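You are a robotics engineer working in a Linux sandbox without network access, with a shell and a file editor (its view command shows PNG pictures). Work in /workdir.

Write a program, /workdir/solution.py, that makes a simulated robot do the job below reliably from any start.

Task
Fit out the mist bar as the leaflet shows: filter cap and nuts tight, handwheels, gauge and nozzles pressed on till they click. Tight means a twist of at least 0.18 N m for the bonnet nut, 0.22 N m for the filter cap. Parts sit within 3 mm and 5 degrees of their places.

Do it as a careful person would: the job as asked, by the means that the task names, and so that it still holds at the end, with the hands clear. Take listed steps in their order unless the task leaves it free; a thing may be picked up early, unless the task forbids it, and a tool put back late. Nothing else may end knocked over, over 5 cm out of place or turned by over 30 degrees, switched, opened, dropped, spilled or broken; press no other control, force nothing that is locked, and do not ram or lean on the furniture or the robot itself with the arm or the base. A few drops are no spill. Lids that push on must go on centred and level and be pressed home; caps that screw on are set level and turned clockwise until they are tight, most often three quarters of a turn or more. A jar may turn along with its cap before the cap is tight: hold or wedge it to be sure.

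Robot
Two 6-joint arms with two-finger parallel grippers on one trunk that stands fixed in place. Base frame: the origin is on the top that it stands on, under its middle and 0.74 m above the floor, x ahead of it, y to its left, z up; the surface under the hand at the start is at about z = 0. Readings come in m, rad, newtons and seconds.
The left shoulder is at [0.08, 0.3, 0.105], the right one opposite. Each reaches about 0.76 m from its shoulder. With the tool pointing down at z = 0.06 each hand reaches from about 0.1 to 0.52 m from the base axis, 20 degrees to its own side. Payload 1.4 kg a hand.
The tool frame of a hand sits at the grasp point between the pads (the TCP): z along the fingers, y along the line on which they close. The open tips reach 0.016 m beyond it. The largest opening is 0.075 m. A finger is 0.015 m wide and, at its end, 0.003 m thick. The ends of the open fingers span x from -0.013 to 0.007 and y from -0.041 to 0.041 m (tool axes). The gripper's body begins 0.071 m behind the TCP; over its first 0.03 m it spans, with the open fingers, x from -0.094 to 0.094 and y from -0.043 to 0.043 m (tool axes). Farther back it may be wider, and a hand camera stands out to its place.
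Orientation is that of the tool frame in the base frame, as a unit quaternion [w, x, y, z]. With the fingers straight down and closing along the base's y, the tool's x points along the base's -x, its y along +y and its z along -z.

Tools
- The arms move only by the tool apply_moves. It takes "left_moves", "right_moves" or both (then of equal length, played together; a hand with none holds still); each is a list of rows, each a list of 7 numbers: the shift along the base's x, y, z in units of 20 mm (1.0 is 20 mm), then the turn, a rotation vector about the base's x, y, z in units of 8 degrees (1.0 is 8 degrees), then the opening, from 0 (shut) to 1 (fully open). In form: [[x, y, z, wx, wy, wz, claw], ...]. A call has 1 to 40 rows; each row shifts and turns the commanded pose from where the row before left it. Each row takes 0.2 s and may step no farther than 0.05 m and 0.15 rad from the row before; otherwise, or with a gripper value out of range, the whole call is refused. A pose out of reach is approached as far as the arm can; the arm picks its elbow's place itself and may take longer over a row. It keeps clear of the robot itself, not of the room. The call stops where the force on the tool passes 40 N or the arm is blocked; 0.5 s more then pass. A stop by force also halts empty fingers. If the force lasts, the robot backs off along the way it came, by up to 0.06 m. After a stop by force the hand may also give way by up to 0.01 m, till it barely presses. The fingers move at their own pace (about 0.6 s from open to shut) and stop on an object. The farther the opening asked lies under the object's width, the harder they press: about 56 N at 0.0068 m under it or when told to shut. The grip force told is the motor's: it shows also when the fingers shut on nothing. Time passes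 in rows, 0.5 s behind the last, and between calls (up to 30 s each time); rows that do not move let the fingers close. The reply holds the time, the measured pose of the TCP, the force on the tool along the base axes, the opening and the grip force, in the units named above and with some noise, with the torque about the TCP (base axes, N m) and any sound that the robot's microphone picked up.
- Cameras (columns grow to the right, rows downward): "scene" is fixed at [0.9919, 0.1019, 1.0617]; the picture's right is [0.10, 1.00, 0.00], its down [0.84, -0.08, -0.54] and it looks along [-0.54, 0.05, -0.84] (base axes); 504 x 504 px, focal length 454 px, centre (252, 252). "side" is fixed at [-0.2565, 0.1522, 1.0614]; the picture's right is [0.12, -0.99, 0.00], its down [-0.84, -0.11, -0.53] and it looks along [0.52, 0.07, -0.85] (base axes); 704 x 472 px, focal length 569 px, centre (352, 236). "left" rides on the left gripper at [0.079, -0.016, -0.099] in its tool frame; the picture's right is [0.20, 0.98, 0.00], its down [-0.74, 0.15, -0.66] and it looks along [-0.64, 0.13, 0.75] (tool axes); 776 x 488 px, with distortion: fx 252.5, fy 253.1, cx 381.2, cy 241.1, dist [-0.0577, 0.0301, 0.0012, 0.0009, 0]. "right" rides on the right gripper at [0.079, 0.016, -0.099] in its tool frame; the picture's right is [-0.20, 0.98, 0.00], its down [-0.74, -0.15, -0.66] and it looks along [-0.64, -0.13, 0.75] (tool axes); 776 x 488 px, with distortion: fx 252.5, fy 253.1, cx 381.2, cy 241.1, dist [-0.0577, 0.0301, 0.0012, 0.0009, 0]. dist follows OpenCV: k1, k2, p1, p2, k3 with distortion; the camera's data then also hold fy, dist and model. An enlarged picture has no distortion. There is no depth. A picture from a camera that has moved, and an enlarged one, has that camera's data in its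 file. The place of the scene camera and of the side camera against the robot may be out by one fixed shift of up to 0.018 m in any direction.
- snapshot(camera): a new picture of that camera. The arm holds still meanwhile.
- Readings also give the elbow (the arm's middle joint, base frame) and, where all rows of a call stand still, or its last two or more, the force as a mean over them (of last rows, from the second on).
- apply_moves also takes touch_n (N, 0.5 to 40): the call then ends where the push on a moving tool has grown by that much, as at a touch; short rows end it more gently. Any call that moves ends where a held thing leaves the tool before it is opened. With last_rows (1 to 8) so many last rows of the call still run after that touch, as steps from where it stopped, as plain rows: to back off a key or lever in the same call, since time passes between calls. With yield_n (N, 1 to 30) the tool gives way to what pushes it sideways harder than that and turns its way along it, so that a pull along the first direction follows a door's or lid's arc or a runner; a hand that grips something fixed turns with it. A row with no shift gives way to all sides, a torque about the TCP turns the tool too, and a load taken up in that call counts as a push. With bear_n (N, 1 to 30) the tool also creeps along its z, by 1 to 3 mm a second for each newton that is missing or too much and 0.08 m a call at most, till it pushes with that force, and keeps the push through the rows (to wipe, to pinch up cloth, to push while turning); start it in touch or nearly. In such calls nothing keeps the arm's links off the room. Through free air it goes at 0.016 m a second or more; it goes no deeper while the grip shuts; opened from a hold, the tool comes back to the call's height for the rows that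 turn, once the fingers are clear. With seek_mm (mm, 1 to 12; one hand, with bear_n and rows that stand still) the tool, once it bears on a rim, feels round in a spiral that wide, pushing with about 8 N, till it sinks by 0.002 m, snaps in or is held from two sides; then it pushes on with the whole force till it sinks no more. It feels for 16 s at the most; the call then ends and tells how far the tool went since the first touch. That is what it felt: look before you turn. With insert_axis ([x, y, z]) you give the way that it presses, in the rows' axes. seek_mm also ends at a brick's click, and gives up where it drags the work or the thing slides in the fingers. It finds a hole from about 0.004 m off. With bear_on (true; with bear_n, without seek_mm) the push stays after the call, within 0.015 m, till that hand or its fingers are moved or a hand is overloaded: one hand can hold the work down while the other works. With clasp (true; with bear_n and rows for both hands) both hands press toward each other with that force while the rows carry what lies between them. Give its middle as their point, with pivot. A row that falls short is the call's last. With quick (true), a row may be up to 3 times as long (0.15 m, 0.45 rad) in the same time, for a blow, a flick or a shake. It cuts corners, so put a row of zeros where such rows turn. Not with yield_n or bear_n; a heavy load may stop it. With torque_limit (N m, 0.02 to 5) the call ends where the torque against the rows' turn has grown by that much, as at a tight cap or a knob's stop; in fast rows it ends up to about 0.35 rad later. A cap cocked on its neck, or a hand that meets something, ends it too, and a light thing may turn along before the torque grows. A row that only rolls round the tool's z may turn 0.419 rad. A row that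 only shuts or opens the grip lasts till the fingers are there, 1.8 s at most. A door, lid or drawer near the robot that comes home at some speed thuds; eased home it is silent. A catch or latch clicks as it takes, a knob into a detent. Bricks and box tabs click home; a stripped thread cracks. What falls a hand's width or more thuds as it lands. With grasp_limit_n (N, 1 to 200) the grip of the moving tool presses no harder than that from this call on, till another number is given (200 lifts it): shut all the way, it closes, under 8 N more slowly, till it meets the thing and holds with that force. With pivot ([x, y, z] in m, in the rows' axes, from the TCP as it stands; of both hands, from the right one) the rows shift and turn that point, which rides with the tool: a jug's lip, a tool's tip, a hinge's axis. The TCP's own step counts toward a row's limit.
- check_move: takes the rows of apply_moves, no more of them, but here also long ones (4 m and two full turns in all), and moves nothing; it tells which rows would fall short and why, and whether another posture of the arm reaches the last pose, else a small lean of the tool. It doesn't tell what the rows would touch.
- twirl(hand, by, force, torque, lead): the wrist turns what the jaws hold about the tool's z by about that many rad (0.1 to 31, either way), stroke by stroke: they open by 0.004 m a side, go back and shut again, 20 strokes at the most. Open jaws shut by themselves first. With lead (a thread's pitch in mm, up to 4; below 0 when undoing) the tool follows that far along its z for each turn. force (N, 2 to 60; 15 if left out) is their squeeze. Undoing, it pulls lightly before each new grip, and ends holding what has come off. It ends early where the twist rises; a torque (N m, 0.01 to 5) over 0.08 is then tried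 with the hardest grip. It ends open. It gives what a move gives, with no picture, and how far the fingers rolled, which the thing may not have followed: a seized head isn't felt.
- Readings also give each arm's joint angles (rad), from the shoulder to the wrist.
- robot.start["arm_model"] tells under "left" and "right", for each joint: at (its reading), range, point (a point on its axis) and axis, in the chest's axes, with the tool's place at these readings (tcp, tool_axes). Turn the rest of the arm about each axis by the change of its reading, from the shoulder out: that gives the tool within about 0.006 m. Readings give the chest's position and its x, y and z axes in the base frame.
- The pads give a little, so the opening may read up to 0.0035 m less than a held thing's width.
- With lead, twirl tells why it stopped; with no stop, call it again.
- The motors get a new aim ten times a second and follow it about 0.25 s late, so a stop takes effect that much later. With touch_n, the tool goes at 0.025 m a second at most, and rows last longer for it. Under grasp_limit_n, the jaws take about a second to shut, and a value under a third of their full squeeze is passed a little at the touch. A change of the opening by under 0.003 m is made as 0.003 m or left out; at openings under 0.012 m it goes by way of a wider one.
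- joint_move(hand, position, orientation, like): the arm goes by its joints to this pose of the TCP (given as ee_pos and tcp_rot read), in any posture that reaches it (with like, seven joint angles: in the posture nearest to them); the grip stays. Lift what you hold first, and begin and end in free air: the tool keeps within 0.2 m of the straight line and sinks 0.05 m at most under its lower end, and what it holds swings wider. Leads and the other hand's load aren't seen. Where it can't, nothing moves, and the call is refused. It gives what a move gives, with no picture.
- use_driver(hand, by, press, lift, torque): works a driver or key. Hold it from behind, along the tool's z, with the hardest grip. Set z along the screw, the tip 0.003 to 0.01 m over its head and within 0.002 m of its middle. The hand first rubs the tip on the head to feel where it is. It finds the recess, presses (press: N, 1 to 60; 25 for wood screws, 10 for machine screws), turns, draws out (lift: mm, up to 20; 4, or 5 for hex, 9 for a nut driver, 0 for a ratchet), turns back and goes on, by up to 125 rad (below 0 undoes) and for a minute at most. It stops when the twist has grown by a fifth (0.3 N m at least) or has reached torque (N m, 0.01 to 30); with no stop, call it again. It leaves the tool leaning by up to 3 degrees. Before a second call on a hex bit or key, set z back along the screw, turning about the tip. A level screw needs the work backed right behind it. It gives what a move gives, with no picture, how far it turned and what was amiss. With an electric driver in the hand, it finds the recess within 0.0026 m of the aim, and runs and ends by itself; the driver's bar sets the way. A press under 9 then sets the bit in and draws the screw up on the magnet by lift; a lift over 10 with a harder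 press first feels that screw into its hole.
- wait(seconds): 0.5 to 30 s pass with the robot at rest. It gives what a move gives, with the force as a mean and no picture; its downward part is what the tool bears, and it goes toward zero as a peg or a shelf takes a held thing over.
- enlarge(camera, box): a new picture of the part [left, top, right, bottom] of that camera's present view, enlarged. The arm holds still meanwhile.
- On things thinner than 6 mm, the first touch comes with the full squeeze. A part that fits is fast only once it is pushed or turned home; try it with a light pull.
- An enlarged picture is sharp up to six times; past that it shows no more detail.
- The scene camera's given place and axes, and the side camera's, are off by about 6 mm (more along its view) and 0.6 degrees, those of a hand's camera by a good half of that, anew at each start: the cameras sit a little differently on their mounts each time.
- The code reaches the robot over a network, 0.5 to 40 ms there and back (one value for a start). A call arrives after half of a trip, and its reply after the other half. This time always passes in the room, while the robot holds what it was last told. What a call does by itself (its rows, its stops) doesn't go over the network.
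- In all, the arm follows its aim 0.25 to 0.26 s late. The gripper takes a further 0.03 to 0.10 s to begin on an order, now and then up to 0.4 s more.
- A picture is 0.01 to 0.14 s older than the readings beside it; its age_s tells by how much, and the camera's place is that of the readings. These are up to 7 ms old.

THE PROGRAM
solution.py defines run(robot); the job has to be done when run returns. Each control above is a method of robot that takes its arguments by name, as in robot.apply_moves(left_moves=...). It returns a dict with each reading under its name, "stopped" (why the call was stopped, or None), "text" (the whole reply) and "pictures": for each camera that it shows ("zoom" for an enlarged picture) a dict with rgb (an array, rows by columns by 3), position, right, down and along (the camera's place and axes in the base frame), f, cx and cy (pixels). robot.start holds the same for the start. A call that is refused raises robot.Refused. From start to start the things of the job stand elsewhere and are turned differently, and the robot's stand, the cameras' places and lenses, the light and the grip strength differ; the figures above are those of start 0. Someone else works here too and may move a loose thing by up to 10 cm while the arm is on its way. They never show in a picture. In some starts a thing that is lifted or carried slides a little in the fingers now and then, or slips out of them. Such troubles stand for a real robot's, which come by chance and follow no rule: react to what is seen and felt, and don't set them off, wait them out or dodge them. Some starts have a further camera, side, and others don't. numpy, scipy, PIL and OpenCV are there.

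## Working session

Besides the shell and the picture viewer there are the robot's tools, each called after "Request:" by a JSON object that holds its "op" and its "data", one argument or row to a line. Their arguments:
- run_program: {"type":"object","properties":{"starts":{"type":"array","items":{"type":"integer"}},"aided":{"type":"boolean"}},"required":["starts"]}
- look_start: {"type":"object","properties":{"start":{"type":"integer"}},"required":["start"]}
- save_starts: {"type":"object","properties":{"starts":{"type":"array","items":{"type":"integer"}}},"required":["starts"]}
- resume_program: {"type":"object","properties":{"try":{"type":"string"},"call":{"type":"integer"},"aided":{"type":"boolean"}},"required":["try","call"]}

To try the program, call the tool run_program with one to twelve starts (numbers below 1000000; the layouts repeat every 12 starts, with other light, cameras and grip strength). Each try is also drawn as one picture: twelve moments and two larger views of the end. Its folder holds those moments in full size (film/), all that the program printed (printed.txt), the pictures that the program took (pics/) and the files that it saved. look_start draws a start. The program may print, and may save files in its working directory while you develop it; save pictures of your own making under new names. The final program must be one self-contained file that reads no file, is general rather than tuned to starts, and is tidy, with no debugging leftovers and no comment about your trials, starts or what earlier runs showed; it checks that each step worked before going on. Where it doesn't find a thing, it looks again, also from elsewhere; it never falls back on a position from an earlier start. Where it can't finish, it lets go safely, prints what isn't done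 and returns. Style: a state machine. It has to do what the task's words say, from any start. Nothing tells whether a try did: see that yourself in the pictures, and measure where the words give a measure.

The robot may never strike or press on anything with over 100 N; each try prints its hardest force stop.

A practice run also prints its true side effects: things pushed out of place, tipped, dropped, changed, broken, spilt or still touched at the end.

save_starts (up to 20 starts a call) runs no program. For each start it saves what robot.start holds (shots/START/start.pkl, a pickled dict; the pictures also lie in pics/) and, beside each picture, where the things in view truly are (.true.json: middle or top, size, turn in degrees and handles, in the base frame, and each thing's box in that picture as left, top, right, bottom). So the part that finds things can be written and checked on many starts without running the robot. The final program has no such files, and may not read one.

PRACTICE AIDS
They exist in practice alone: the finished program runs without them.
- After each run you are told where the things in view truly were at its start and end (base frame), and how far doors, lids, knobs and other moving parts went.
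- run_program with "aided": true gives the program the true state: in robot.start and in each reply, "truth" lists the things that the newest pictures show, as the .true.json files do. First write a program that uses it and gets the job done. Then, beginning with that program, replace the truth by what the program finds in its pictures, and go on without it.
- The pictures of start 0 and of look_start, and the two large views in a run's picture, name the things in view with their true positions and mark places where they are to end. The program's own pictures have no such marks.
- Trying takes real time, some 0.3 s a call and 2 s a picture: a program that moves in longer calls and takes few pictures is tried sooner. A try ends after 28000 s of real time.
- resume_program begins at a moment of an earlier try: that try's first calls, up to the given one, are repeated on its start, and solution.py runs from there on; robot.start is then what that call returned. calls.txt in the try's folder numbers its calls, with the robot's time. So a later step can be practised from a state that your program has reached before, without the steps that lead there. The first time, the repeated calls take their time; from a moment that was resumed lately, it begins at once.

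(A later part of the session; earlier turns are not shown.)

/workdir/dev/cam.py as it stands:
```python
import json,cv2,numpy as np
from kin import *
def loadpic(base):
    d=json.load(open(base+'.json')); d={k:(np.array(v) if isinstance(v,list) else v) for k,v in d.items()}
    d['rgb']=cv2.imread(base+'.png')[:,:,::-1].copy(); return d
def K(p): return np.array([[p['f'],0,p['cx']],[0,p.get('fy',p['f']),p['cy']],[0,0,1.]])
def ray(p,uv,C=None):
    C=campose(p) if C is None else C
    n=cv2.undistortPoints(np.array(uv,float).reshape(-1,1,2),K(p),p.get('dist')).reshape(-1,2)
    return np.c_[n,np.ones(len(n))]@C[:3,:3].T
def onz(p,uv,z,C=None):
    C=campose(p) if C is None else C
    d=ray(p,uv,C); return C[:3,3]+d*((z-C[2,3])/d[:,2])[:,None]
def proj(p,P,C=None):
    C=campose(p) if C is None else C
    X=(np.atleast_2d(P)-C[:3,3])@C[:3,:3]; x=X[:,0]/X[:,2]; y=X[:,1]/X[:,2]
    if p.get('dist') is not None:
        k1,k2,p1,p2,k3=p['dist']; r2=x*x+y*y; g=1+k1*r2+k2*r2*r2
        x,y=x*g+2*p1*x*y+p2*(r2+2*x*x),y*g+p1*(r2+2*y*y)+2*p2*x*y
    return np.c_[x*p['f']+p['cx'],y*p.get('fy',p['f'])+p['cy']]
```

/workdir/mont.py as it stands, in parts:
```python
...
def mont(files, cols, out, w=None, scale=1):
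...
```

```bash
cd /workdir && cat src/a_geom.py src/b_solids.py src/d_view.py
```

```text
import itertools
import math

import cv2
import numpy as np
from scipy.spatial import ConvexHull
from scipy.spatial.transform import Rotation

MM = 1e-3
DEG = math.pi / 180
UP = np.array([0.0, 0.0, 1.0])


# ---------------------------------------------------------------- geometry

def rot_x(a):
    c, s = math.cos(a), math.sin(a)
    return np.array([[1, 0, 0], [0, c, -s], [0, s, c]])


def rot_y(a):
    c, s = math.cos(a), math.sin(a)
    return np.array([[c, 0, s], [0, 1, 0], [-s, 0, c]])


def rot_z(a):
    c, s = math.cos(a), math.sin(a)
    return np.array([[c, -s, 0], [s, c, 0], [0, 0, 1]])


def rot_vec(v):
    return cv2.Rodrigues(np.asarray(v, float))[0]


def frame(rot=None, at=(0, 0, 0)):
    pose = np.eye(4)
    pose[:3, 3] = at
    if rot is not None:
        pose[:3, :3] = rot
    return pose


def inverse(pose):
    return frame(pose[:3, :3].T, -pose[:3, :3].T @ pose[:3, 3])


def carry(pose, points):
    return np.asarray(points) @ pose[:3, :3].T + pose[:3, 3]


def shifted(pose, by):
    return frame(pose[:3, :3], pose[:3, 3] + by)


def step_between(a, b):
    """The shift and the turn (in outer axes, about a's origin) that take pose a to pose b."""
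    return np.r_[b[:3, 3] - a[:3, 3], Rotation.from_matrix(b[:3, :3] @ a[:3, :3].T).as_rotvec()]


def stepped(pose, step):
    return frame(rot_vec(step[3:]) @ pose[:3, :3], pose[:3, 3] + step[:3])


def norm(v):
    return float(np.linalg.norm(v))


def unit(v):
    return np.asarray(v, float) / max(norm(v), 1e-12)


def angle_between(a, b):
    return math.acos(np.clip(unit(a) @ unit(b), -1, 1))


def turn_onto(a, b):
    """The least rotation that takes direction a to direction b."""
    axis = np.cross(a, b)
    if norm(axis) < 1e-9:
        axis = np.cross(a, [0.3, 0.5, 0.8])
    return rot_vec(unit(axis) * angle_between(a, b))


def wrap(a):
    return (a + math.pi) % (2 * math.pi) - math.pi


# ---------------------------------------------------------------- solids

COLOURS = {
    "table": (145, 180, 150), "plate": (170, 175, 185), "grey": (100, 108, 120), "bore": (48, 50, 60),
    "black": (58, 60, 67), "finger": (62, 64, 68), "white": (220, 224, 230), "steel": (165, 170, 172),
    "mesh": (125, 132, 135), "chrome": (120, 140, 120), "wood": (195, 155, 110), "green": (45, 150, 95),
    "red": (205, 60, 60), "blue": (50, 105, 220), "orange": (228, 120, 50), "brass": (175, 140, 25),
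    "yellow": (215, 190, 45), "blue bore": (25, 60, 140), "orange bore": (150, 60, 15), "brass bore": (85, 70, 15),
    "unknown": (0, 0, 0),
}
PAINT = {name: i for i, name in enumerate(COLOURS)}
PALETTE = np.array(list(COLOURS.values()), float)


class Lathe:
    """A turned shape. Its outline (radius and height in mm, paint of the face that begins there)
    runs outward along the bottom, up the side and inward along the top."""

    def __init__(self, outline, pose=None):
        self.pose = np.eye(4) if pose is None else pose
        self.rz = np.array([p[:2] for p in outline], float) * MM
        paints = itertools.accumulate((p[2:] for p in outline[:-1]), lambda last, new: new or last)
        self.paint = np.array([PAINT[p[0]] for p in paints])
        low, high = self.rz[:, 1].min(), self.rz[:, 1].max()
        self.middle = np.array([0, 0, (low + high) / 2])
        self.reach = float(np.hypot(self.rz[:, 0], self.rz[:, 1] - self.middle[2]).max())

    def hit(self, eye, rays):
        """How far each ray from the eye runs to the surface, and the paint there."""
        (r0, z0), (dr, dz) = self.rz[:-1].T, np.diff(self.rz, axis=0).T
        flat = np.abs(dz) < 1e-9
        slope = dr / np.where(flat, 1, dz)
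        rise = np.where(np.abs(rays[:, 2:]) < 1e-9, 1e-9, rays[:, 2:])
        spread, lean, out = (rays[:, :2] ** 2).sum(1)[:, None], (rays[:, :2] @ eye[:2])[:, None], eye[:2] @ eye[:2]
        r_eye = r0 + slope * (eye[2] - z0)
        a, b = spread - (slope * rise) ** 2, lean - r_eye * slope * rise
        root = b * b - a * (out - r_eye ** 2)
        run = (-b - np.sign(dz) * np.sqrt(np.maximum(root, 0))) / np.where(np.abs(a) < 1e-12, 1e-12, a)
        run = np.where(flat, (z0 - eye[2]) / rise, run)
        radius = np.sqrt(np.maximum(out + 2 * lean * run + spread * run * run, 0))
        along = np.where(flat, (radius - r0) / np.where(flat, dr, 1), (eye[2] + run * rise - z0) / np.where(flat, 1, dz))
        run = np.where((flat | (root > 0)) & (along >= 0) & (along <= 1) & (run > 0), run, np.inf)
        return run.min(1), self.paint[run.argmin(1)]

    def contours(self, eye):
        """Points and tangents along every rim and every side of the outline seen from the eye."""
        rims = self.rz[self.rz[:, 0] > 0]
        turn = (np.arange(48) + 0.5) * (2 * math.pi / 48)
        c, s = np.cos(turn), np.sin(turn)
        points = np.stack(np.broadcast_arrays(rims[:, :1] * c, rims[:, :1] * s, rims[:, 1:]), -1).reshape(-1, 3)
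        tangents = np.stack(np.broadcast_arrays(-rims[:, :1] * s, rims[:, :1] * c, 0), -1).reshape(-1, 3) * (2 * math.pi / 48)
        start, span = self.rz[:-1], np.diff(self.rz, axis=0)
        start, span = start[span[:, 1] > 1.2 * MM], span[span[:, 1] > 1.2 * MM]
        cosine = (start[:, 0] + span[:, 0] / span[:, 1] * (eye[2] - start[:, 1])) / max(norm(eye[:2]), 1e-9)
        turn = math.atan2(eye[1], eye[0]) + np.arccos(np.clip(cosine, -1, 1))[:, None] * [1, -1]
        way = np.stack([np.cos(turn), np.sin(turn), np.ones_like(turn)], -1)
        start, span = way * start[:, None, [0, 0, 1]], way * span[:, None, [0, 0, 1]]
        part = (np.arange(12) + 0.5)[:, None] / 12
        points = np.r_[points, (start[:, :, None] + span[:, :, None] * part).reshape(-1, 3)]
        return points, np.r_[tangents, np.repeat(span.reshape(-1, 3), 12, 0) / 12]


class Hull:
    """A convex block, given by its corners in mm."""

    def __init__(self, corners, paint, pose=None):
        self.pose = np.eye(4) if pose is None else pose
        self.corners = np.array(corners, float) * MM
        self.paint = PAINT[paint]
        hull = ConvexHull(self.corners)
        self.planes = np.unique(hull.equations.round(7), axis=0)
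        self.edges = np.array([np.delete(hull.simplices[i], k) for i, others in enumerate(hull.neighbors)
                               for k, j in enumerate(others) if i < j and hull.equations[i, :3] @ hull.equations[j, :3] < 0.99])
        self.middle = (self.corners.min(0) + self.corners.max(0)) / 2
        self.reach = float(np.linalg.norm(self.corners - self.middle, axis=1).max())

    def hit(self, eye, rays):
        facing = rays @ self.planes[:, :3].T
        facing = np.where(np.abs(facing) < 1e-12, 1e-12, facing)
        run = -(self.planes[:, :3] @ eye + self.planes[:, 3]) / facing
        enter, leave = np.where(facing < 0, run, 0).max(1), np.where(facing > 0, run, np.inf).min(1)
        return np.where((enter < leave) & (enter > 0), enter, np.inf), np.full(len(rays), self.paint)

    def contours(self, eye):
        start, span = self.corners[self.edges[:, 0]], np.diff(self.corners[self.edges], axis=1)[:, 0]
        part = (np.arange(96) + 0.5)[:, None] / 96
        return (start[:, None] + span[:, None] * part).reshape(-1, 3), np.repeat(span, 96, 0) / 96


def block(x, y, z, paint):
    return Hull(list(itertools.product(x, y, z)), paint)


def rod(radius, start, end, paint):
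    start, end = np.array(start, float), np.array(end, float)
    length = norm(end - start)
    outline = [(0, 0, paint), (radius, 0), (radius, length), (0, length)]
    return Lathe(outline, frame(turn_onto(UP, end - start), start * MM))


def at_mm(x, y, z=0.0):
    return frame(None, np.array([x, y, z]) * MM)


# ---------------------------------------------------------------- pictures

class Body:
    """Solids that move as one, and their pose in the base frame."""

    def __init__(self, solids, pose):
        self.solids, self.pose = solids, pose


class View:
    """An undistorted picture and the pose of the camera that took it."""

    def __init__(self, picture, pose):
        self.rgb = picture["rgb"].astype(np.float32)
        self.height, self.width = self.rgb.shape[:2]
        self.f, self.centre = picture["f"], np.array([picture["cx"], picture["cy"]]) - 0.5
        self.pose = pose

    def project(self, points):
        local = carry(inverse(self.pose), np.atleast_2d(points))
        return local[:, :2] / np.maximum(local[:, 2:], 1e-3) * self.f + self.centre, local[:, 2]

    def rays(self, pixels):
        local = np.c_[(np.atleast_2d(pixels) - self.centre) / self.f, np.ones(len(np.atleast_2d(pixels)))]
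        return local / np.linalg.norm(local, axis=1)[:, None] @ self.pose[:3, :3].T

    def on_level(self, pixels, height):
        rays = self.rays(pixels)
        return self.pose[:3, 3] + rays * ((height - self.pose[2, 3]) / np.minimum(rays[:, 2], -1e-3))[:, None]

    def shows(self, pixels, rim=3):
        return ((pixels > rim) & (pixels < np.array([self.width, self.height]) - 1 - rim)).all(-1)

    def read(self, pixels, image=None):
        grid = pixels.reshape(len(pixels), -1, 2).astype(np.float32)
        found = cv2.remap(self.rgb if image is None else image, grid, None, cv2.INTER_LINEAR, borderMode=cv2.BORDER_REPLICATE)
        return found.reshape(*pixels.shape[:-1], -1)

    def cast(self, pixels, bodies):
        """Distance, paint and number of the body that each pixel should show (-1 for the table)."""
        rays, eye = self.rays(pixels), self.pose[:3, 3]
        run = np.where(rays[:, 2] < -0.02, -eye[2] / np.minimum(rays[:, 2], -0.02), 9.0)
        paint, owner = np.where(run < 9, PAINT["table"], PAINT["unknown"]), np.full(len(rays), -1)
        for number, body in enumerate(bodies):
            for solid in body.solids:
                pose = body.pose @ solid.pose
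                toward = carry(pose, solid.middle) - eye
                near = np.flatnonzero(rays @ toward >= math.sqrt(max(toward @ toward - solid.reach ** 2, 0)) - (norm(toward) < solid.reach))
                if len(near):
                    far, painted = solid.hit((eye - pose[:3, 3]) @ pose[:3, :3], rays[near] @ pose[:3, :3])
                    first = far < run[near] + 0.2 * MM * (owner[near] < 0)
                    near = near[first]
                    run[near], paint[near], owner[near] = far[first], painted[first], number
        return run, paint, owner


class Outline:
    """The edges that a body should show in a view: where they are and how the colour changes across them."""

    def __init__(self, view, body, others, spacing=5.0):
        points, tangents = contours_of(body, view.pose[:3, 3])
        pixels, depth = view.project(points)
        along = view.project(points + tangents * 0.1)[0] - pixels
        length = np.maximum(np.linalg.norm(along, axis=1), 1e-9)
        stride = np.clip(np.round(spacing / (10 * length)), 1, 6).astype(int)
        index = np.flatnonzero(view.shows(pixels) & (depth > 0.02) & (np.arange(len(points)) % stride == 0))
        across = along[index, ::-1] * [1, -1] / length[index, None]
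        run, paint, owner = view.cast(np.r_[pixels[index] - 0.7 * across, pixels[index] + 0.7 * across], [body] + others)
        run, paint, owner = run.reshape(2, -1), paint.reshape(2, -1), owner.reshape(2, -1)
        far = np.linalg.norm(points[index] - view.pose[:3, 3], axis=1)
        slack = 1.5 * MM + 3 * far / view.f
        seen = (owner == 0).any(0) & (run > far - slack - 4 * MM * (owner == 0)).all(0)
        change = PALETTE[paint[1]] - PALETTE[paint[0]]
        keep = seen & (np.linalg.norm(change, axis=1) > 35) & (paint != PAINT["unknown"]).all(0)
        self.index, self.across, self.change, self.paint = index[keep], across[keep], change[keep], paint[:, keep]
        self.points, self.pixels = points[self.index], pixels[self.index]
        self.weight = np.minimum(10 * length[self.index] * stride[self.index] / spacing, 1.0)

    def response(self, before, after):
        """How well a step between two colours agrees with the change expected at each point (0 to 1)."""
        shape = (len(self.change),) + (1,) * (before.ndim - 2) + (3,)
        expected = self.change.reshape(shape)
        size = np.linalg.norm(expected, axis=-1)
        step = after - before
        agree = np.maximum((step * expected).sum(-1) / size, 0)
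        return agree ** 3 / np.maximum((step * step).sum(-1), 1) / size

    def best_shift(self, view, reach):
        """The shift in the picture, within a reach in pixels, at which the outline as a whole fits best."""
        step = max(1.0, reach / 12)
        image = cv2.GaussianBlur(view.rgb, (0, 0), 0.7 * step)
        span = np.arange(-12, 13) * step
        shifts = np.stack(np.meshgrid(span, span), -1).reshape(-1, 2)
        shifts = shifts[np.linalg.norm(shifts, axis=1) <= reach]
        at, across = self.pixels[:, None] + shifts, self.across[:, None] * (1 + step)
        fit = np.minimum(self.response(view.read(at - across, image), view.read(at + across, image)), 0.6)
        return shifts[np.argmax(self.weight @ fit * (1 - 0.15 * (shifts ** 2).sum(1) / reach ** 2))]

    def search(self, view, reach):
        """How far across the outline the picture's edge lies at each point, and how clear it is."""
        span = np.arange(-math.ceil(reach) - 2, math.ceil(reach) + 3)
        at = self.pixels[:, None] + self.across[:, None] * span[:, None]
        side = self.across[:, None, ::-1] * [1, -1]
        line = (view.read(at) + view.read(at + side) + view.read(at - side)) / 3
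        fit = self.response(line[:, :-2], line[:, 2:])
        inner = fit[:, 1:-1]
        peaks = np.where((inner >= fit[:, :-2]) & (inner > fit[:, 2:]), np.minimum(inner, 0.5), 0)
        best = np.argmax(peaks * np.exp(-0.5 * (span[2:-2] / reach) ** 2), axis=1)
        rows = np.arange(len(best))
        a, b, c = fit[rows, best], fit[rows, best + 1], fit[rows, best + 2]
        offset = span[2:-2][best] + np.clip(0.5 * (a - c) / np.minimum(a - 2 * b + c, -1e-6), -0.5, 0.5)
        return offset, np.clip((peaks[rows, best] - 0.06) / 0.14, 0, 1)


def contours_of(body, eye):
    points, tangents = [], []
    for solid in body.solids:
        pose = body.pose @ solid.pose
        p, t = solid.contours((eye - pose[:3, 3]) @ pose[:3, :3])
        points.append(carry(pose, p))
        tangents.append(t @ pose[:3, :3].T)
    return np.concatenate(points), np.concatenate(tangents)


class Fit:
    """Moves a body till its outline lies on the picture's edges. `doubt` is the covariance of its
    pose beforehand (shift, then turn about its origin). Gives the pose, the share of the outline
    that was found (`match`) and what the picture alone tells about the pose (`knowledge`)."""

    def __init__(self, view, body, others, doubt, reach, shift=True):
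        self.pose, self.match, self.points, self.knowledge = body.pose, 0.0, 0, np.zeros((6, 6))
        self.pull = np.zeros(6)
        moving, firmness = Body(body.solids, body.pose), np.linalg.inv(doubt)
        outline = Outline(view, moving, others)
        if len(outline.index) < 8:
            return
        scale = view.f / np.median(view.project(outline.points)[1])
        pixels = max(reach * scale, 2.0)
        if shift and pixels > 5:
            offset = outline.across @ outline.best_shift(view, pixels)
            self.solve(view, moving, body.pose, firmness, outline, offset, outline.weight, 2.0)
            pixels = max(pixels / 2.5, 4.0)
        for size in (pixels, pixels * 0.7, max(pixels * 0.4, 2.5), 2.5, 2.0):
            outline = Outline(view, moving, others)
            if len(outline.index) < 8:
                return
            offset, clear = outline.search(view, size)
            left = self.solve(view, moving, body.pose, firmness, outline, offset, clear * outline.weight, max(size / 3, 0.7))
        good = clear * (np.abs(left) < max(1.2, 0.5 * MM * scale))
        self.pose, self.points = moving.pose, float(outline.weight @ good)
        self.match = self.points / outline.weight.sum()
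        self.outline, self.left, self.clear = outline, left, clear

    def solve(self, view, moving, start, firmness, outline, offset, weight, spread):
        pixels, depth = view.project(outline.points)
        pull = np.c_[outline.across, -((pixels - view.centre) * outline.across).sum(1) / view.f]
        pull = pull * (view.f / depth)[:, None] @ view.pose[:3, :3].T
        slope = np.c_[pull, np.cross(outline.points - moving.pose[:3, 3], pull)]
        done, step = step_between(start, moving.pose), np.zeros(6)
        trust = weight / max(1.0, math.sqrt(weight.sum() / 20)) / max(spread, 0.15 * MM * view.f / np.median(depth)) ** 2
        for _ in range(5):
            robust = trust / (1 + ((offset - slope @ step) / spread) ** 2) ** 1.5
            self.knowledge = slope.T @ (slope * robust[:, None])
            step = np.linalg.solve(self.knowledge + firmness, slope.T @ (robust * offset) - firmness @ done)
        self.pull = firmness @ (done + step)
        moving.pose = stepped(moving.pose, step)
        return offset - slope @ step


def doubt_of(shift, turn):
    return np.diag(np.r_[np.broadcast_to(shift, 3), np.broadcast_to(turn, 3)] ** 2)
```

```bash
cd /workdir && cat dev/kin.py dev/exp.py dev/barmodel.py mont.py
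```

```text
import numpy as np
from scipy.spatial.transform import Rotation as Rot
SIDE={'left':1.0,'right':-1.0}
def Rx(a): c,s=np.cos(a),np.sin(a); return np.array([[1,0,0],[0,c,-s],[0,s,c]])
def Ry(a): c,s=np.cos(a),np.sin(a); return np.array([[c,0,s],[0,1,0],[-s,0,c]])
def Rz(a): c,s=np.cos(a),np.sin(a); return np.array([[c,-s,0],[s,c,0],[0,0,1]])
def T(R=None,p=(0,0,0)):
    M=np.eye(4); M[:3,3]=p
    if R is not None: M[:3,:3]=R
    return M
def inv(M): return T(M[:3,:3].T,-M[:3,:3].T@M[:3,3])
def canon(hand,q):
    s=SIDE[hand]
    return np.array([-s*q[0],q[1],q[3],q[4],-s*(q[5]-np.pi/2),-s*q[6]])
def limits(hand):
    lo=np.array([-2.583,-1.536,0.035,-1.536,-1.536,-2.059]); hi=np.array([3.019,2.059,3.054,1.536,1.536,2.059])
    if hand=='left': lo[0],hi[0]=-3.019,2.583
    return lo,hi
D5=0.0741; TCP=np.array([0.044,0,0.1661])
def frames(hand,a):
    F=[T(Rz(a[0]),(0.06,0.3*SIDE[hand],0.105))]
    F.append(F[-1]@T(Ry(a[1]),(0.02,0,0)))
    F.append(F[-1]@T(Ry(a[2]),(0,0,0.264)))
    F.append(F[-1]@T(Ry(a[3]),(-0.06,0,0.245)))
    F.append(F[-1]@T(Rx(a[4]),(0,0,D5)))
    F.append(F[-1]@T(Rz(a[5])))
    F.append(F[-1]@T(None,TCP))
    return F
def fk(hand,a): return frames(hand,a)[-1]
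def ik(hand,M):
    R=M[:3,:3]; w=M[:3,3]-R@TCP-np.array([0.06,0.3*SIDE[hand],0.105])
    a1=np.arctan2(w[1],w[0]); Q=Rz(-a1)@R
    a5=np.arcsin(np.clip(-Q[1,2],-1,1)); p=np.arctan2(Q[0,2],Q[2,2])%(2*np.pi); a6=np.arctan2(Q[1,0],Q[1,1])
    r=np.hypot(w[0],w[1])-0.02-D5*np.sin(p); z=w[2]-D5*np.cos(p)
    L1,L2=0.264,np.hypot(0.06,0.245); c=(r*r+z*z-L1*L1-L2*L2)/(2*L1*L2)
    if abs(c)>1: return None
    e=np.arccos(c); q2=np.arctan2(r,z)-np.arctan2(L2*np.sin(e),L1+L2*np.cos(e)); q3=e+np.arctan2(0.06,0.245)
    a=np.array([a1,q2,q3,p-q2-q3,a5,a6]); lo,hi=limits(hand)
    return a if np.all(a>=lo) and np.all(a<=hi) else None
def pose(r,hand):
    w,x,y,z=r[hand+'_tcp_rot']
    return T(Rot.from_quat([x,y,z,w]).as_matrix(),r[hand+'_ee_pos'])
def diff(A,B):
    return np.r_[B[:3,3]-A[:3,3],Rot.from_matrix(B[:3,:3]@A[:3,:3].T).as_rotvec()]
def tool(p,yaw,tilt=0,az=None):
    R=Rz(yaw)@Ry(np.pi)
    if az is None: az=yaw
    return T(Rz(az)@Ry(-tilt)@Rz(-az)@R,p)
def campose(pic): return T(np.c_[pic['right'],pic['down'],pic['along']],pic['position'])
import sys,pickle,time; sys.path.insert(0,'/workdir/dev')
from kin import *
np.set_printoptions(precision=4,suppress=True,linewidth=170)
class X:
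    def __init__(s,robot):
        s.robot=robot; s.r=dict(robot.start); s.cmd={h:pose(s.r,h) for h in SIDE}; s.open={h:1.0 for h in SIDE}; s.log=[]; s.n=0
    def call(s,name,**k):
        r=getattr(s.robot,name)(**k); s.n+=1
        if 'time_s' in r: s.r=r
        s.log.append(dict(n=s.n,name=name,args=k,cmd={h:s.cmd[h].copy() for h in SIDE},r={a:b for a,b in s.r.items() if a not in('pictures','truth')},truth=r.get('truth'),
            pics={c:{a:b for a,b in v.items() if a!='rgb'} for c,v in r.get('pictures',{}).items()}))
        return r
    def rows(s,h,Ms,op=None,**k):
        rows=[]; A=s.cmd[h]
        if op is not None: s.open[h]=op
        for B in Ms:
            d=diff(A,B); rows.append(list(map(float,np.r_[d[:3]/0.02,d[3:]/np.radians(8),s.open[h]]))); A=B
        s.cmd[h]=A
        for i in range(0,len(rows),40): r=s.call('apply_moves',**{h+'_moves':rows[i:i+40]},**k)
        return r
    def line(s,h,B,step=0.03,rstep=0.12,hold=0,**k):
        A=s.cmd[h]; d=diff(A,B); n=int(max(1,np.ceil(np.linalg.norm(d[:3])/step),np.ceil(np.linalg.norm(d[3:])/rstep)))
        Ms=[T(Rot.from_rotvec(d[3:]*t).as_matrix()@A[:3,:3],A[:3,3]+d[:3]*t) for t in np.arange(1,n+1)/n]
        return s.rows(h,Ms+[B]*hold,**k)
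    def jline(s,h,B,hold=0,**k):
        a=ik(h,s.cmd[h]); b=ik(h,B); assert a is not None and b is not None,(a,b)
        n=1
        while True:
            Ms=[fk(h,a+(b-a)*t) for t in np.arange(0,n+1)/n]; ds=np.array([diff(Ms[i],Ms[i+1]) for i in range(n)])
            if np.linalg.norm(ds[:,:3],axis=1).max()<0.04 and np.linalg.norm(ds[:,3:],axis=1).max()<0.14: break
            n+=1
        return s.rows(h,Ms[1:]+[B]*hold,**k)
    def show(s,h,tag=''):
        d=diff(s.cmd[h],pose(s.r,h)); a=ik(h,s.cmd[h])
        print(s.n,tag,'t=%.1f'%s.r['time_s'],'err mm',np.round(d[:3]*1e3,1),'deg',np.round(np.degrees(d[3:]),1),'dq',None if a is None else np.round((canon(h,s.r[h+'_joint angles'])-a)*1e3),'F',s.r[h+'_contact_force'],s.r[h+'_torque'],s.r[h+'_finger_gap'],s.r['stopped'] or '',[k+':'+str(v) for k,v in s.r.items() if 'reach' in k] or '')
    def snap(s,c): return s.call('snapshot',camera=c)['pictures'][c]
    def zoom(s,c,box): return s.call('enlarge',camera=c,box=[float(b) for b in box])['pictures']['zoom']
    def save(s): pickle.dump(s.log,open('log.pkl','wb'))
import cv2
from cam import proj
def keep(x,pic,name):
    cv2.imwrite(name+'.png',pic['rgb'][:,:,::-1]); x.log[-1]['file']=name
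def camT(x,h): return inv(pose(x.robot.start,h))@campose(x.robot.start['pictures'][h])
def zoom_at(x,h,P,rad,name):
    p0=x.robot.start['pictures'][h]
    C=pose(x.r,h)@camT(x,h) if h in SIDE else campose(p0)
    uv=proj(p0,P,C)[0]; d=((np.array(P)-C[:3,3])@C[:3,:3])[2]; H,W=p0['rgb'].shape[:2]
    s=min(H/2,rad/d*p0['f']); w=s*W/H
    u=np.clip(uv[0],w,W-w); v=np.clip(uv[1],s,H-s)
    keep(x,x.zoom(h,[u-w,v-s,u+w,v+s]),name)
import sys,pickle,glob; sys.path.insert(0,'/workdir/dev')
for f in ('a_geom','b_solids','d_view'): exec(open(f'/workdir/src/{f}.py').read())
import kin
sys.path.insert(0,'/workdir')
from mont import mont
np.set_printoptions(precision=4,suppress=True,linewidth=170)
BP=dict(pitch=70,gx=-60,fx=-120,sy=57,pz=8,px0=-155,px1=245,py0=-40,py1=78,vr=17,vz=42,nr=12.5,nz=56,vb=8.5,sr=11,sz=34,cr=10,cz=48,cb=5,
        gr=11,gz=36,gcr=10,gcz=50,gb=5,pr=11,ph=22,br=7,bh=20,fr=26,fz=60,fnr=19,fnz=80,fb=15,pe=235)
def bar(P):
    g=type('P',(),P); S=[block((g.px0,g.px1),(g.py0,g.py1),(0,g.pz),'plate'),rod(g.pr,(g.fx,0,g.ph),(g.pe,0,g.ph),'grey')]
    def neck(r,z,nr,nz,b,d,at): return Lathe([(0,g.pz,'grey'),(r,g.pz),(r,z-.6),(r-.6,z),(nr,z),(nr,nz-.6),(nr-.6,nz),(b+1.2,nz),(b,nz-1.2,'bore'),(b,nz-d),(0,nz-d)],at)
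    def sock(r,z,cr,cz,b,c,at): return Lathe([(0,g.pz,'grey'),(r,g.pz),(r,z),(cr,z,c),(cr,cz-.6),(cr-.6,cz),(b+1.4,cz),(b,cz-1.4,c+' bore'),(b,cz-14),(0,cz-14)],at)
    S+=[neck(g.fr,g.fz,g.fnr,g.fnz,g.fb,45,at_mm(g.fx,0)),sock(g.gr,g.gz,g.gcr,g.gcz,g.gb,'brass',at_mm(g.gx,0))]
    for i,c in enumerate(('blue','orange','orange','blue')):
        x=i*g.pitch; S+=[neck(g.vr,g.vz,g.nr,g.nz,g.vb,20,at_mm(x,0)),sock(g.sr,g.sz,g.cr,g.cz,g.cb,c,at_mm(x,g.sy)),rod(g.br,(x,10,g.bh),(x,g.sy,g.bh),'grey')]
    return S
def grip(gap,paint='unknown'):
    S=[]
    for s in (1,-1):
        g=gap/2*1e3
        S.append(Hull([(x,s*(g+y),z) for x,y,z in [(10,-2,19),(-10,-2,19),(10,5,19),(-10,5,19),(12,-2,-62),(12,33,-62),(-75,-2,-58),(-75,33,-58)]],paint))
    S.append(block((-97,12),(-75,75),(-95,-56),paint)); return S
def overlay(view,outs,scale=1):
    im=view.rgb[:,:,::-1].astype(np.uint8).copy()
    if scale!=1: im=cv2.resize(im,None,fx=scale,fy=scale,interpolation=cv2.INTER_CUBIC)
    for o in outs:
        good=np.ones(len(o.pixels),bool) if not hasattr(o,'good') else o.good
        for p,g in zip(o.pixels,good): cv2.circle(im,tuple(int(v) for v in ((p+.5)*scale-.5)*8),8,(0,255,255) if g else (255,0,255),-1,cv2.LINE_AA,3)
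    return im
def undist(p):
    if p.get('dist') is None: return p
    Km=np.array([[p['f'],0,p['cx']-.5],[0,p['fy'],p['cy']-.5],[0,0,1]]); K2=Km.copy(); K2[1,1]=p['f']
    q=dict(p); q['rgb']=cv2.undistort(p['rgb'],Km,np.array(p['dist']),None,K2); return q
def loadrun(d):
    out=[]
    for e in pickle.load(open(d+'/log.pkl','rb')):
        if 'file' in e:
            (c,p),=e['pics'].items(); p=dict(p); p['rgb']=cv2.imread(f"{d}/{e['file']}.png")[:,:,::-1].copy(); e['pic']=undist(p); e['cam']=e['args']['camera']
            e['view']=View(e['pic'],kin.campose(p)); out.append(e)
    return out
def refine(P,keys,build,items,reach,prior=3.0):
    """items: list of [view,pose,others,group]; one pose per group. Joint Gauss-Newton step on shape params and poses."""
    groups=sorted({it[3] for it in items}); nk=len(keys); A=[];b=[];W=[]
    S0=build(P); Sd=[build({**P,k:P[k]+0.01}) for k in keys]
    for v,M,others,g in items:
        o=Outline(v,Body(S0,M),others,4.0)
        if len(o.index)<10: continue
        sc=v.f/np.median(v.project(o.points)[1]); off,clear=o.search(v,max(2,reach*MM*sc))
        J=np.zeros((len(off),nk+6*len(groups))); eye=v.pose[:3,3]
        for k in range(nk):
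            pts=contours_of(Body(Sd[k],M),eye)[0]
            if len(pts)!=len(contours_of(Body(S0,M),eye)[0]): continue
            dp=pts[o.index]-o.points; dp[np.linalg.norm(dp,axis=1)>1e-4]=0
            J[:,k]=((v.project(o.points+dp)[0]-o.pixels)*o.across).sum(1)/0.01
        gi=nk+6*groups.index(g)
        for k in range(6):
            s=np.zeros(6); s[k]=1e-5; J[:,gi+k]=((v.project(carry(stepped(M,s)@inverse(M),o.points))[0]-o.pixels)*o.across).sum(1)/1e-5
        A.append(J);b.append(off);W.append(clear*o.weight)
    A=np.concatenate(A);b=np.concatenate(b);W=np.concatenate(W); x=np.zeros(A.shape[1])
    pr=np.r_[np.full(nk,1/prior**2),np.tile([1/.005**2]*3+[1/.02**2]*3,len(groups))]
    for sp in (3,2,1.5,1,1,0.7,0.7):
        w=W/(1+((b-A@x)/sp)**2)**1.5; H=A.T@(A*w[:,None])+np.diag(pr); x=np.linalg.solve(H,A.T@(w*b))
    for k,d in zip(keys,x): P[k]=round(float(P[k]+d),3)
    for it in items: it[1]=stepped(it[1],x[nk+6*groups.index(it[3]):][:6])
    r=b-A@x; print('inliers %.2f med %.2f'%((W*(abs(r)<1)).sum()/len(W),np.median(abs(r[W>.5]))))
    return dict(zip(keys,np.sqrt(np.diag(np.linalg.inv(H)))[:nk].round(2).tolist()))
def show(items,S,out,cols=2,scale=1):
    ims=[]
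    for v,M,others,g in items:
        o=Outline(v,Body(S,M),others,7.0); off,clear=o.search(v,3); o.good=(clear>.3)&(abs(off)<1.2); ims.append(overlay(v,[o],scale))
    mont(ims,cols,out)
import sys, cv2, numpy as np
def mont(files, cols, out, w=None, scale=1):
    ims=[cv2.imread(f) if isinstance(f,str) else f for f in files]
    ims=[cv2.resize(i,None,fx=scale,fy=scale,interpolation=cv2.INTER_AREA if scale<1 else cv2.INTER_CUBIC) for i in ims]
    H=max(i.shape[0] for i in ims); W=max(i.shape[1] for i in ims)
    rows=(len(ims)+cols-1)//cols
    M=np.zeros((rows*H,cols*W,3),np.uint8)
    for k,i in enumerate(ims):
        r,c=divmod(k,cols); M[r*H:r*H+i.shape[0],c*W:c*W+i.shape[1]]=i
    cv2.imwrite(out,M)
if __name__=='__main__':
    mont(sys.argv[4:],int(sys.argv[2]),sys.argv[1],scale=float(sys.argv[3]))
```

View /workdir/start0/pics/000_scene.png

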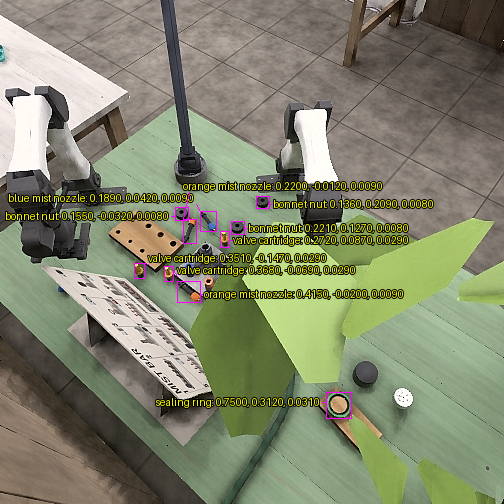

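```bash
cd /workdir && ls runs/005_start0 runs/007_start0 runs/004_start0 runs/004_start0/pics shots/0 shots/0/pics; cat shots/0/pics/*scene.true.json | head -c 2500; cat dev/t4.py dev/t5.py; python -c "
import pickle;print(pickle.load(open('dev/bar2.pkl','rb'))[0] if isinstance(pickle.load(open('dev/bar2.pkl','rb')),(list,tuple)) else '')"
```

```text
runs/004_start0:
calls.txt
film
film.png
log.pkl
pics
printed.txt
solution.py

runs/004_start0/pics:
000_left.json
000_left.png
000_right.json
000_right.png
000_scene.json
000_scene.png
000_side.json
000_side.png
053_left.json
053_left.png
055_left.json
055_left.png
057_left.json
057_left.png

runs/005_start0:
calls.txt
f00.png
f01.png
f02.png
f03.png
f04.png
f05.png
f06.png
f07.png
f08.png
f09.png
f10.png
f11.png
f12.png
f13.png
f14.png
f15.png
f_cap.png
f_cart.png
f_gauge.png
f_noz.png
f_nut.png
f_ring.png
f_wheel.png
film
film.png
log.pkl
pics
printed.txt
sc_cap.png
sc_gauge.png
sc_ring.png
si_cap.png
si_gauge.png
si_ring.png
solution.py
z00.png
z01.png
z02.png
z03.png
z04.png
z05.png
z06.png
z07.png
z08.png
z09.png
z10.png
z11.png
z12.png
z13.png
z14.png
z15.png
z_cap.png
z_cart.png
z_gauge.png
z_noz.png
z_nut.png
z_ring.png
z_wheel.png

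runs/007_start0:
calls.txt
film
film.png
g_front.png
g_front0.png
g_prof.png
g_prof2.png
gz_front.png
gz_front0.png
gz_prof.png
gz_prof2.png
h_front.png
h_front0.png
h_prof.png
h_prof2.png
log.pkl
pics
printed.txt
solution.py

shots/0:
pics
start.pkl

shots/0/pics:
000_left.json
000_left.png
000_left.true.json
000_right.json
000_right.png
000_right.true.json
000_scene.json
000_scene.png
000_scene.true.json
000_side.json
000_side.png
000_side.true.json
{"time_s": 0.0, "things": [{"name": "valve cartridge", "centre": [0.51, 0.036, 0.029], "size": [0.023, 0.023, 0.058], "yaw": -9.0, "tilt": 0, "foot_top_z": [0.0, 0.058]}, {"name": "valve cartridge", "centre": [0.272, 0.087, 0.029], "size": [0.023, 0.023, 0.058], "yaw": 44.0, "tilt": 0, "foot_top_z": [0.0, 0.058], "box": [220, 231, 229, 247]}, {"name": "valve cartridge", "centre": [0.351, -0.147, 0.029], "size": [0.023, 0.023, 0.058], "yaw": -65.0, "tilt": 0, "foot_top_z": [0.0, 0.058], "box": [134, 263, 144, 278]}, {"name": "valve cartridge", "centre": [0.368, -0.069, 0.029], "size": [0.023, 0.023, 0.058], "yaw": 32.0, "tilt": 0, "foot_top_z": [0.0, 0.058], "box": [164, 266, 173, 281]}, {"name": "filter screen", "centre": [0.367, 0.513, 0.031], "size": [0.031, 0.031, 0.062], "yaw": -134.0, "tilt": 0, "foot_top_z": [0.0, 0.062]}, {"name": "sealing ring", "centre": [0.75, 0.312, 0.031], "size": [0.055, 0.055, 0.006], "yaw": -146.0, "tilt": 0, "foot_top_z": [0.028, 0.034], "box": [326, 392, 351, 418]}, {"name": "bonnet nut", "centre": [0.292, 0.164, 0.008], "size": [0.036, 0.036, 0.016], "yaw": -31.0, "tilt": 0, "foot_top_z": [0.0, 0.016]}, {"name": "red handwheel", "centre": [0.285, 0.283, 0.008], "size": [0.038, 0.038, 0.015], "yaw": 165.0, "tilt": 0, "foot_top_z": [0.0, 0.015]}, {"name": "blue mist nozzle", "centre": [0.189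, 0.042, 0.009], "size": [0.02, 0.02, 0.08], "yaw": 128.0, "tilt": 88, "foot_top_z": [-0.005, 0.022], "box": [200, 211, 216, 231]}, {"name": "bonnet nut", "centre": [0.221, 0.127, 0.008], "size": [0.036, 0.036, 0.016], "yaw": 142.0, "tilt": 0, "foot_top_z": [0.0, 0.016], "box": [231, 221, 244, 234]}, {"name": "red handwheel", "centre": [0.522, 0.398, 0.008], "size": [0.038, 0.038, 0.015], "yaw": 20.0, "tilt": 0, "foot_top_z": [0.0, 0.015]}, {"name": "orange mist nozzle", "centre": [0.415, -0.02, 0.009], "size": [0.02, 0.02, 0.08], "yaw": -139.0, "tilt": 87, "foot_top_z": [-0.003, 0.021], "box": [177, 281, 200, 302]}, {"name": "bonnet nut", "centre": [0.155, -0.032, 0.008], "size": [0.036, 0.036, 0.016], "yaw": -79.0, "tilt": 0, "foot_top_z": [0.0, 0.016], "box": [175, 207, 188, 220]}, {"name": "red handwheel", "centre": [0.428, 0.277, 0.008], "size": [0.038, 0.038, 0.015], "yaw": 141.0, "tilt": 0, "foot_top_z": [0.0, 0.015]}, {"name": "orange mist nozzle", "centre": [0.22, -0.012, 0.009], "size": [0.02, 0.02, 0.08], "yaw": -20.0, "tilt": 87, "foot_top_z": [-0.003, 0.021], "box": [183, 219, 196, 243]}, {"name": "bonnet nut", "centre": [0.from barmodel import *
from scipy.optimize import least_squares
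E={e['file']:e for e in loadrun('/workdir/runs/005_start0')}
P,ps=pickle.load(open('bar.pkl','rb')); P.update(fnr=20,fb=16,fnz=82); items=[]
for M,i in ps[::2]:
    e=E['f%02d'%i]; G=[Body(grip(0.075),kin.pose(e['r'],'left'))]; items+=[[e['view'],M,G,i],[E['z%02d'%i]['view'],M,G,i]]
keys=[k for k in P if k!='pitch']
for reach in (1.5,1,1,.7): sd=refine(P,keys,bar,items,reach)
print(P)
pickle.dump((P,[(it[1],it[3]) for it in items]),open('bar2.pkl','wb'))
D=[]
for v,M,G,i in items[::2]:
    e=E['f%02d'%i]; Mr=kin.pose(e['r'],'left'); D.append((kin.ik('left',Mr),inverse(Mr)@v.pose,inverse(v.pose)@M))
def model(x,a,mount,mode):
    da=x[3:9].copy()
    M=kin.fk('left',a+da)
    return M@stepped(mount,x[9:15])
def res(x,mode):
    B=frame(rot_z(x[2]),(x[0],x[1],0)); r=[]
    for a,mount,CB in D:
        Ht=B@inverse(CB)@inverse(stepped(mount,x[9:15])); r.append(step_between(kin.fk('left',a+x[3:9]),Ht)*[1e3,1e3,1e3,57.3,57.3,57.3])
    return np.array(r)
s=least_squares(lambda x:np.r_[(res(x,0)*[1,1,1,4,4,4]).ravel(),x[3:9]/0.05,x[9:12]/0.003,x[12:15]/0.006],np.r_[.464,.179,-2.356,np.zeros(12)])
print(s.x[:3],np.degrees(s.x[3:9]),s.x[9:12]*1e3,np.degrees(s.x[12:])); print(np.c_[res(s.x,0).round(1),np.array([d[0] for d in D]).round(2)])
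from barmodel import *
from cam import loadpic
import os
P,_=pickle.load(open('bar2.pkl','rb')); P['fnr']=21; S=bar(P)
def blobs(v,lo,hi,smin):
    hsv=cv2.cvtColor(cv2.GaussianBlur(v.rgb,(0,0),.7)/255,cv2.COLOR_RGB2HSV); m=(hsv[...,0]>lo)&(hsv[...,0]<hi)&(hsv[...,1]>smin)&(hsv[...,2]>.35)
    n,l,st,c=cv2.connectedComponentsWithStats(m.astype(np.uint8)); return c[1:][st[1:,4]>=5]
res={}
for s in range(12):
    best=[]
    for cam in ('scene','side','left','right'):
        p=undist(loadpic(f'/workdir/shots/{s}/pics/000_{cam}')); v=View(p,kin.campose(p))
        if cam in kin.SIDE:
            hsv=cv2.cvtColor(v.rgb/255,cv2.COLOR_RGB2HSV); m=(hsv[...,0]>80)&(hsv[...,0]<170)&(hsv[...,1]>.1)&(hsv[...,2]>.35); t=np.median(v.rgb[m],0); fg=np.median(v.rgb[400:440,300:460].reshape(-1,3),0)
            print(s,cam,t,(t/t[1]).round(2),fg,(fg/fg[1]).round(2),end=' | ' if cam=='left' else '\n'); continue
        Bl=blobs(v,200,250,.5); Or=blobs(v,10,35,.6)
        if not len(Bl) or not len(Or): continue
        Bl=v.on_level(Bl,.043)[:,:2]; Or=v.on_level(Or,.043)[:,:2]
        for b in Bl:
            for o in Or:
                for k in (1,2):
                    if abs(norm(b-o)-.07*k)<.008:
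                        for sg in (1,-1):
                            d=unit(o-b)*sg; R=rot_z(math.atan2(d[1],d[0])); M=frame(R,np.r_[b,0]-R@[0 if sg>0 else .21,.066,0])
                            q=carry(M,[[0,.066,0],[.07,.066,0],[.14,.066,0],[.21,.066,0]])[:,:2]
                            if sum(np.linalg.norm(X-q[i],axis=1).min()<.01 for i,X in enumerate((Bl,Or,Or,Bl)))<3: continue
                            f=Fit(v,Body(S,M),[],doubt_of([.01,.01,.001],[.005,.005,.1]),.012); best.append((f.points,f.match,cam,f.pose,v))
    best.sort(key=lambda b:-b[0]); res[s]=[(b[1],b[2],b[3]) for b in best[:1]]
for s,b in res.items():
    for m,c,M in b: print(s,c,round(m,2),M[:3,3],round(math.atan2(M[1,0],M[0,0])/DEG,1), 'r to f,g,v0..3,s0..3',[ (np.linalg.norm(carry(M,[(-.135,0,0),(-.067,0,0)]+[(.07*i,y,0) for y in (0,.066) for i in range(4)])[:,:2]-[.06,y],axis=1)).round(2) for y in ((.3,) if s in(0,1,2,7,9) else (-.3,))])
pickle.dump(res,open('bars.pkl','wb'))
{'pitch': 70, 'gx': -66.948, 'fx': -135.046, 'sy': 65.943, 'pz': 9.725, 'px0': -179.322, 'px1': 249.468, 'py0': -39.952, 'py1': 94.015, 'vr': 16.762, 'vz': 50.497, 'nr': 12.336, 'nz': 63.984, 'vb': 8.4, 'sr': 11.794, 'sz': 32.368, 'cr': 10.962, 'cz': 47.95, 'cb': 5.286, 'gr': 12.712, 'gz': 38.539, 'gcr': 10.946, 'gcz': 53.978, 'gb': 5.293, 'pr': 11.632, 'ph': 22.124, 'br': 7.645, 'bh': 20.308, 'fr': 27.681, 'fz': 64.436, 'fnr': 18.085, 'fnz': 83.885, 'fb': 16.28, 'pe': 235.104}
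```

```bash
cd /workdir && rm -f v/m.png && python - <<'E'
import cv2,numpy as np
from mont import mont
ims=[cv2.imread(f'runs/005_start0/z_{n}.png')[:,145:632] for n in 'cap cart gauge noz nut ring wheel'.split()]
ims.append(cv2.imread('runs/005_start0/z02.png')[:,145:632])
mont(ims,4,'v/m.png')
E
```

```text
(no output)
```

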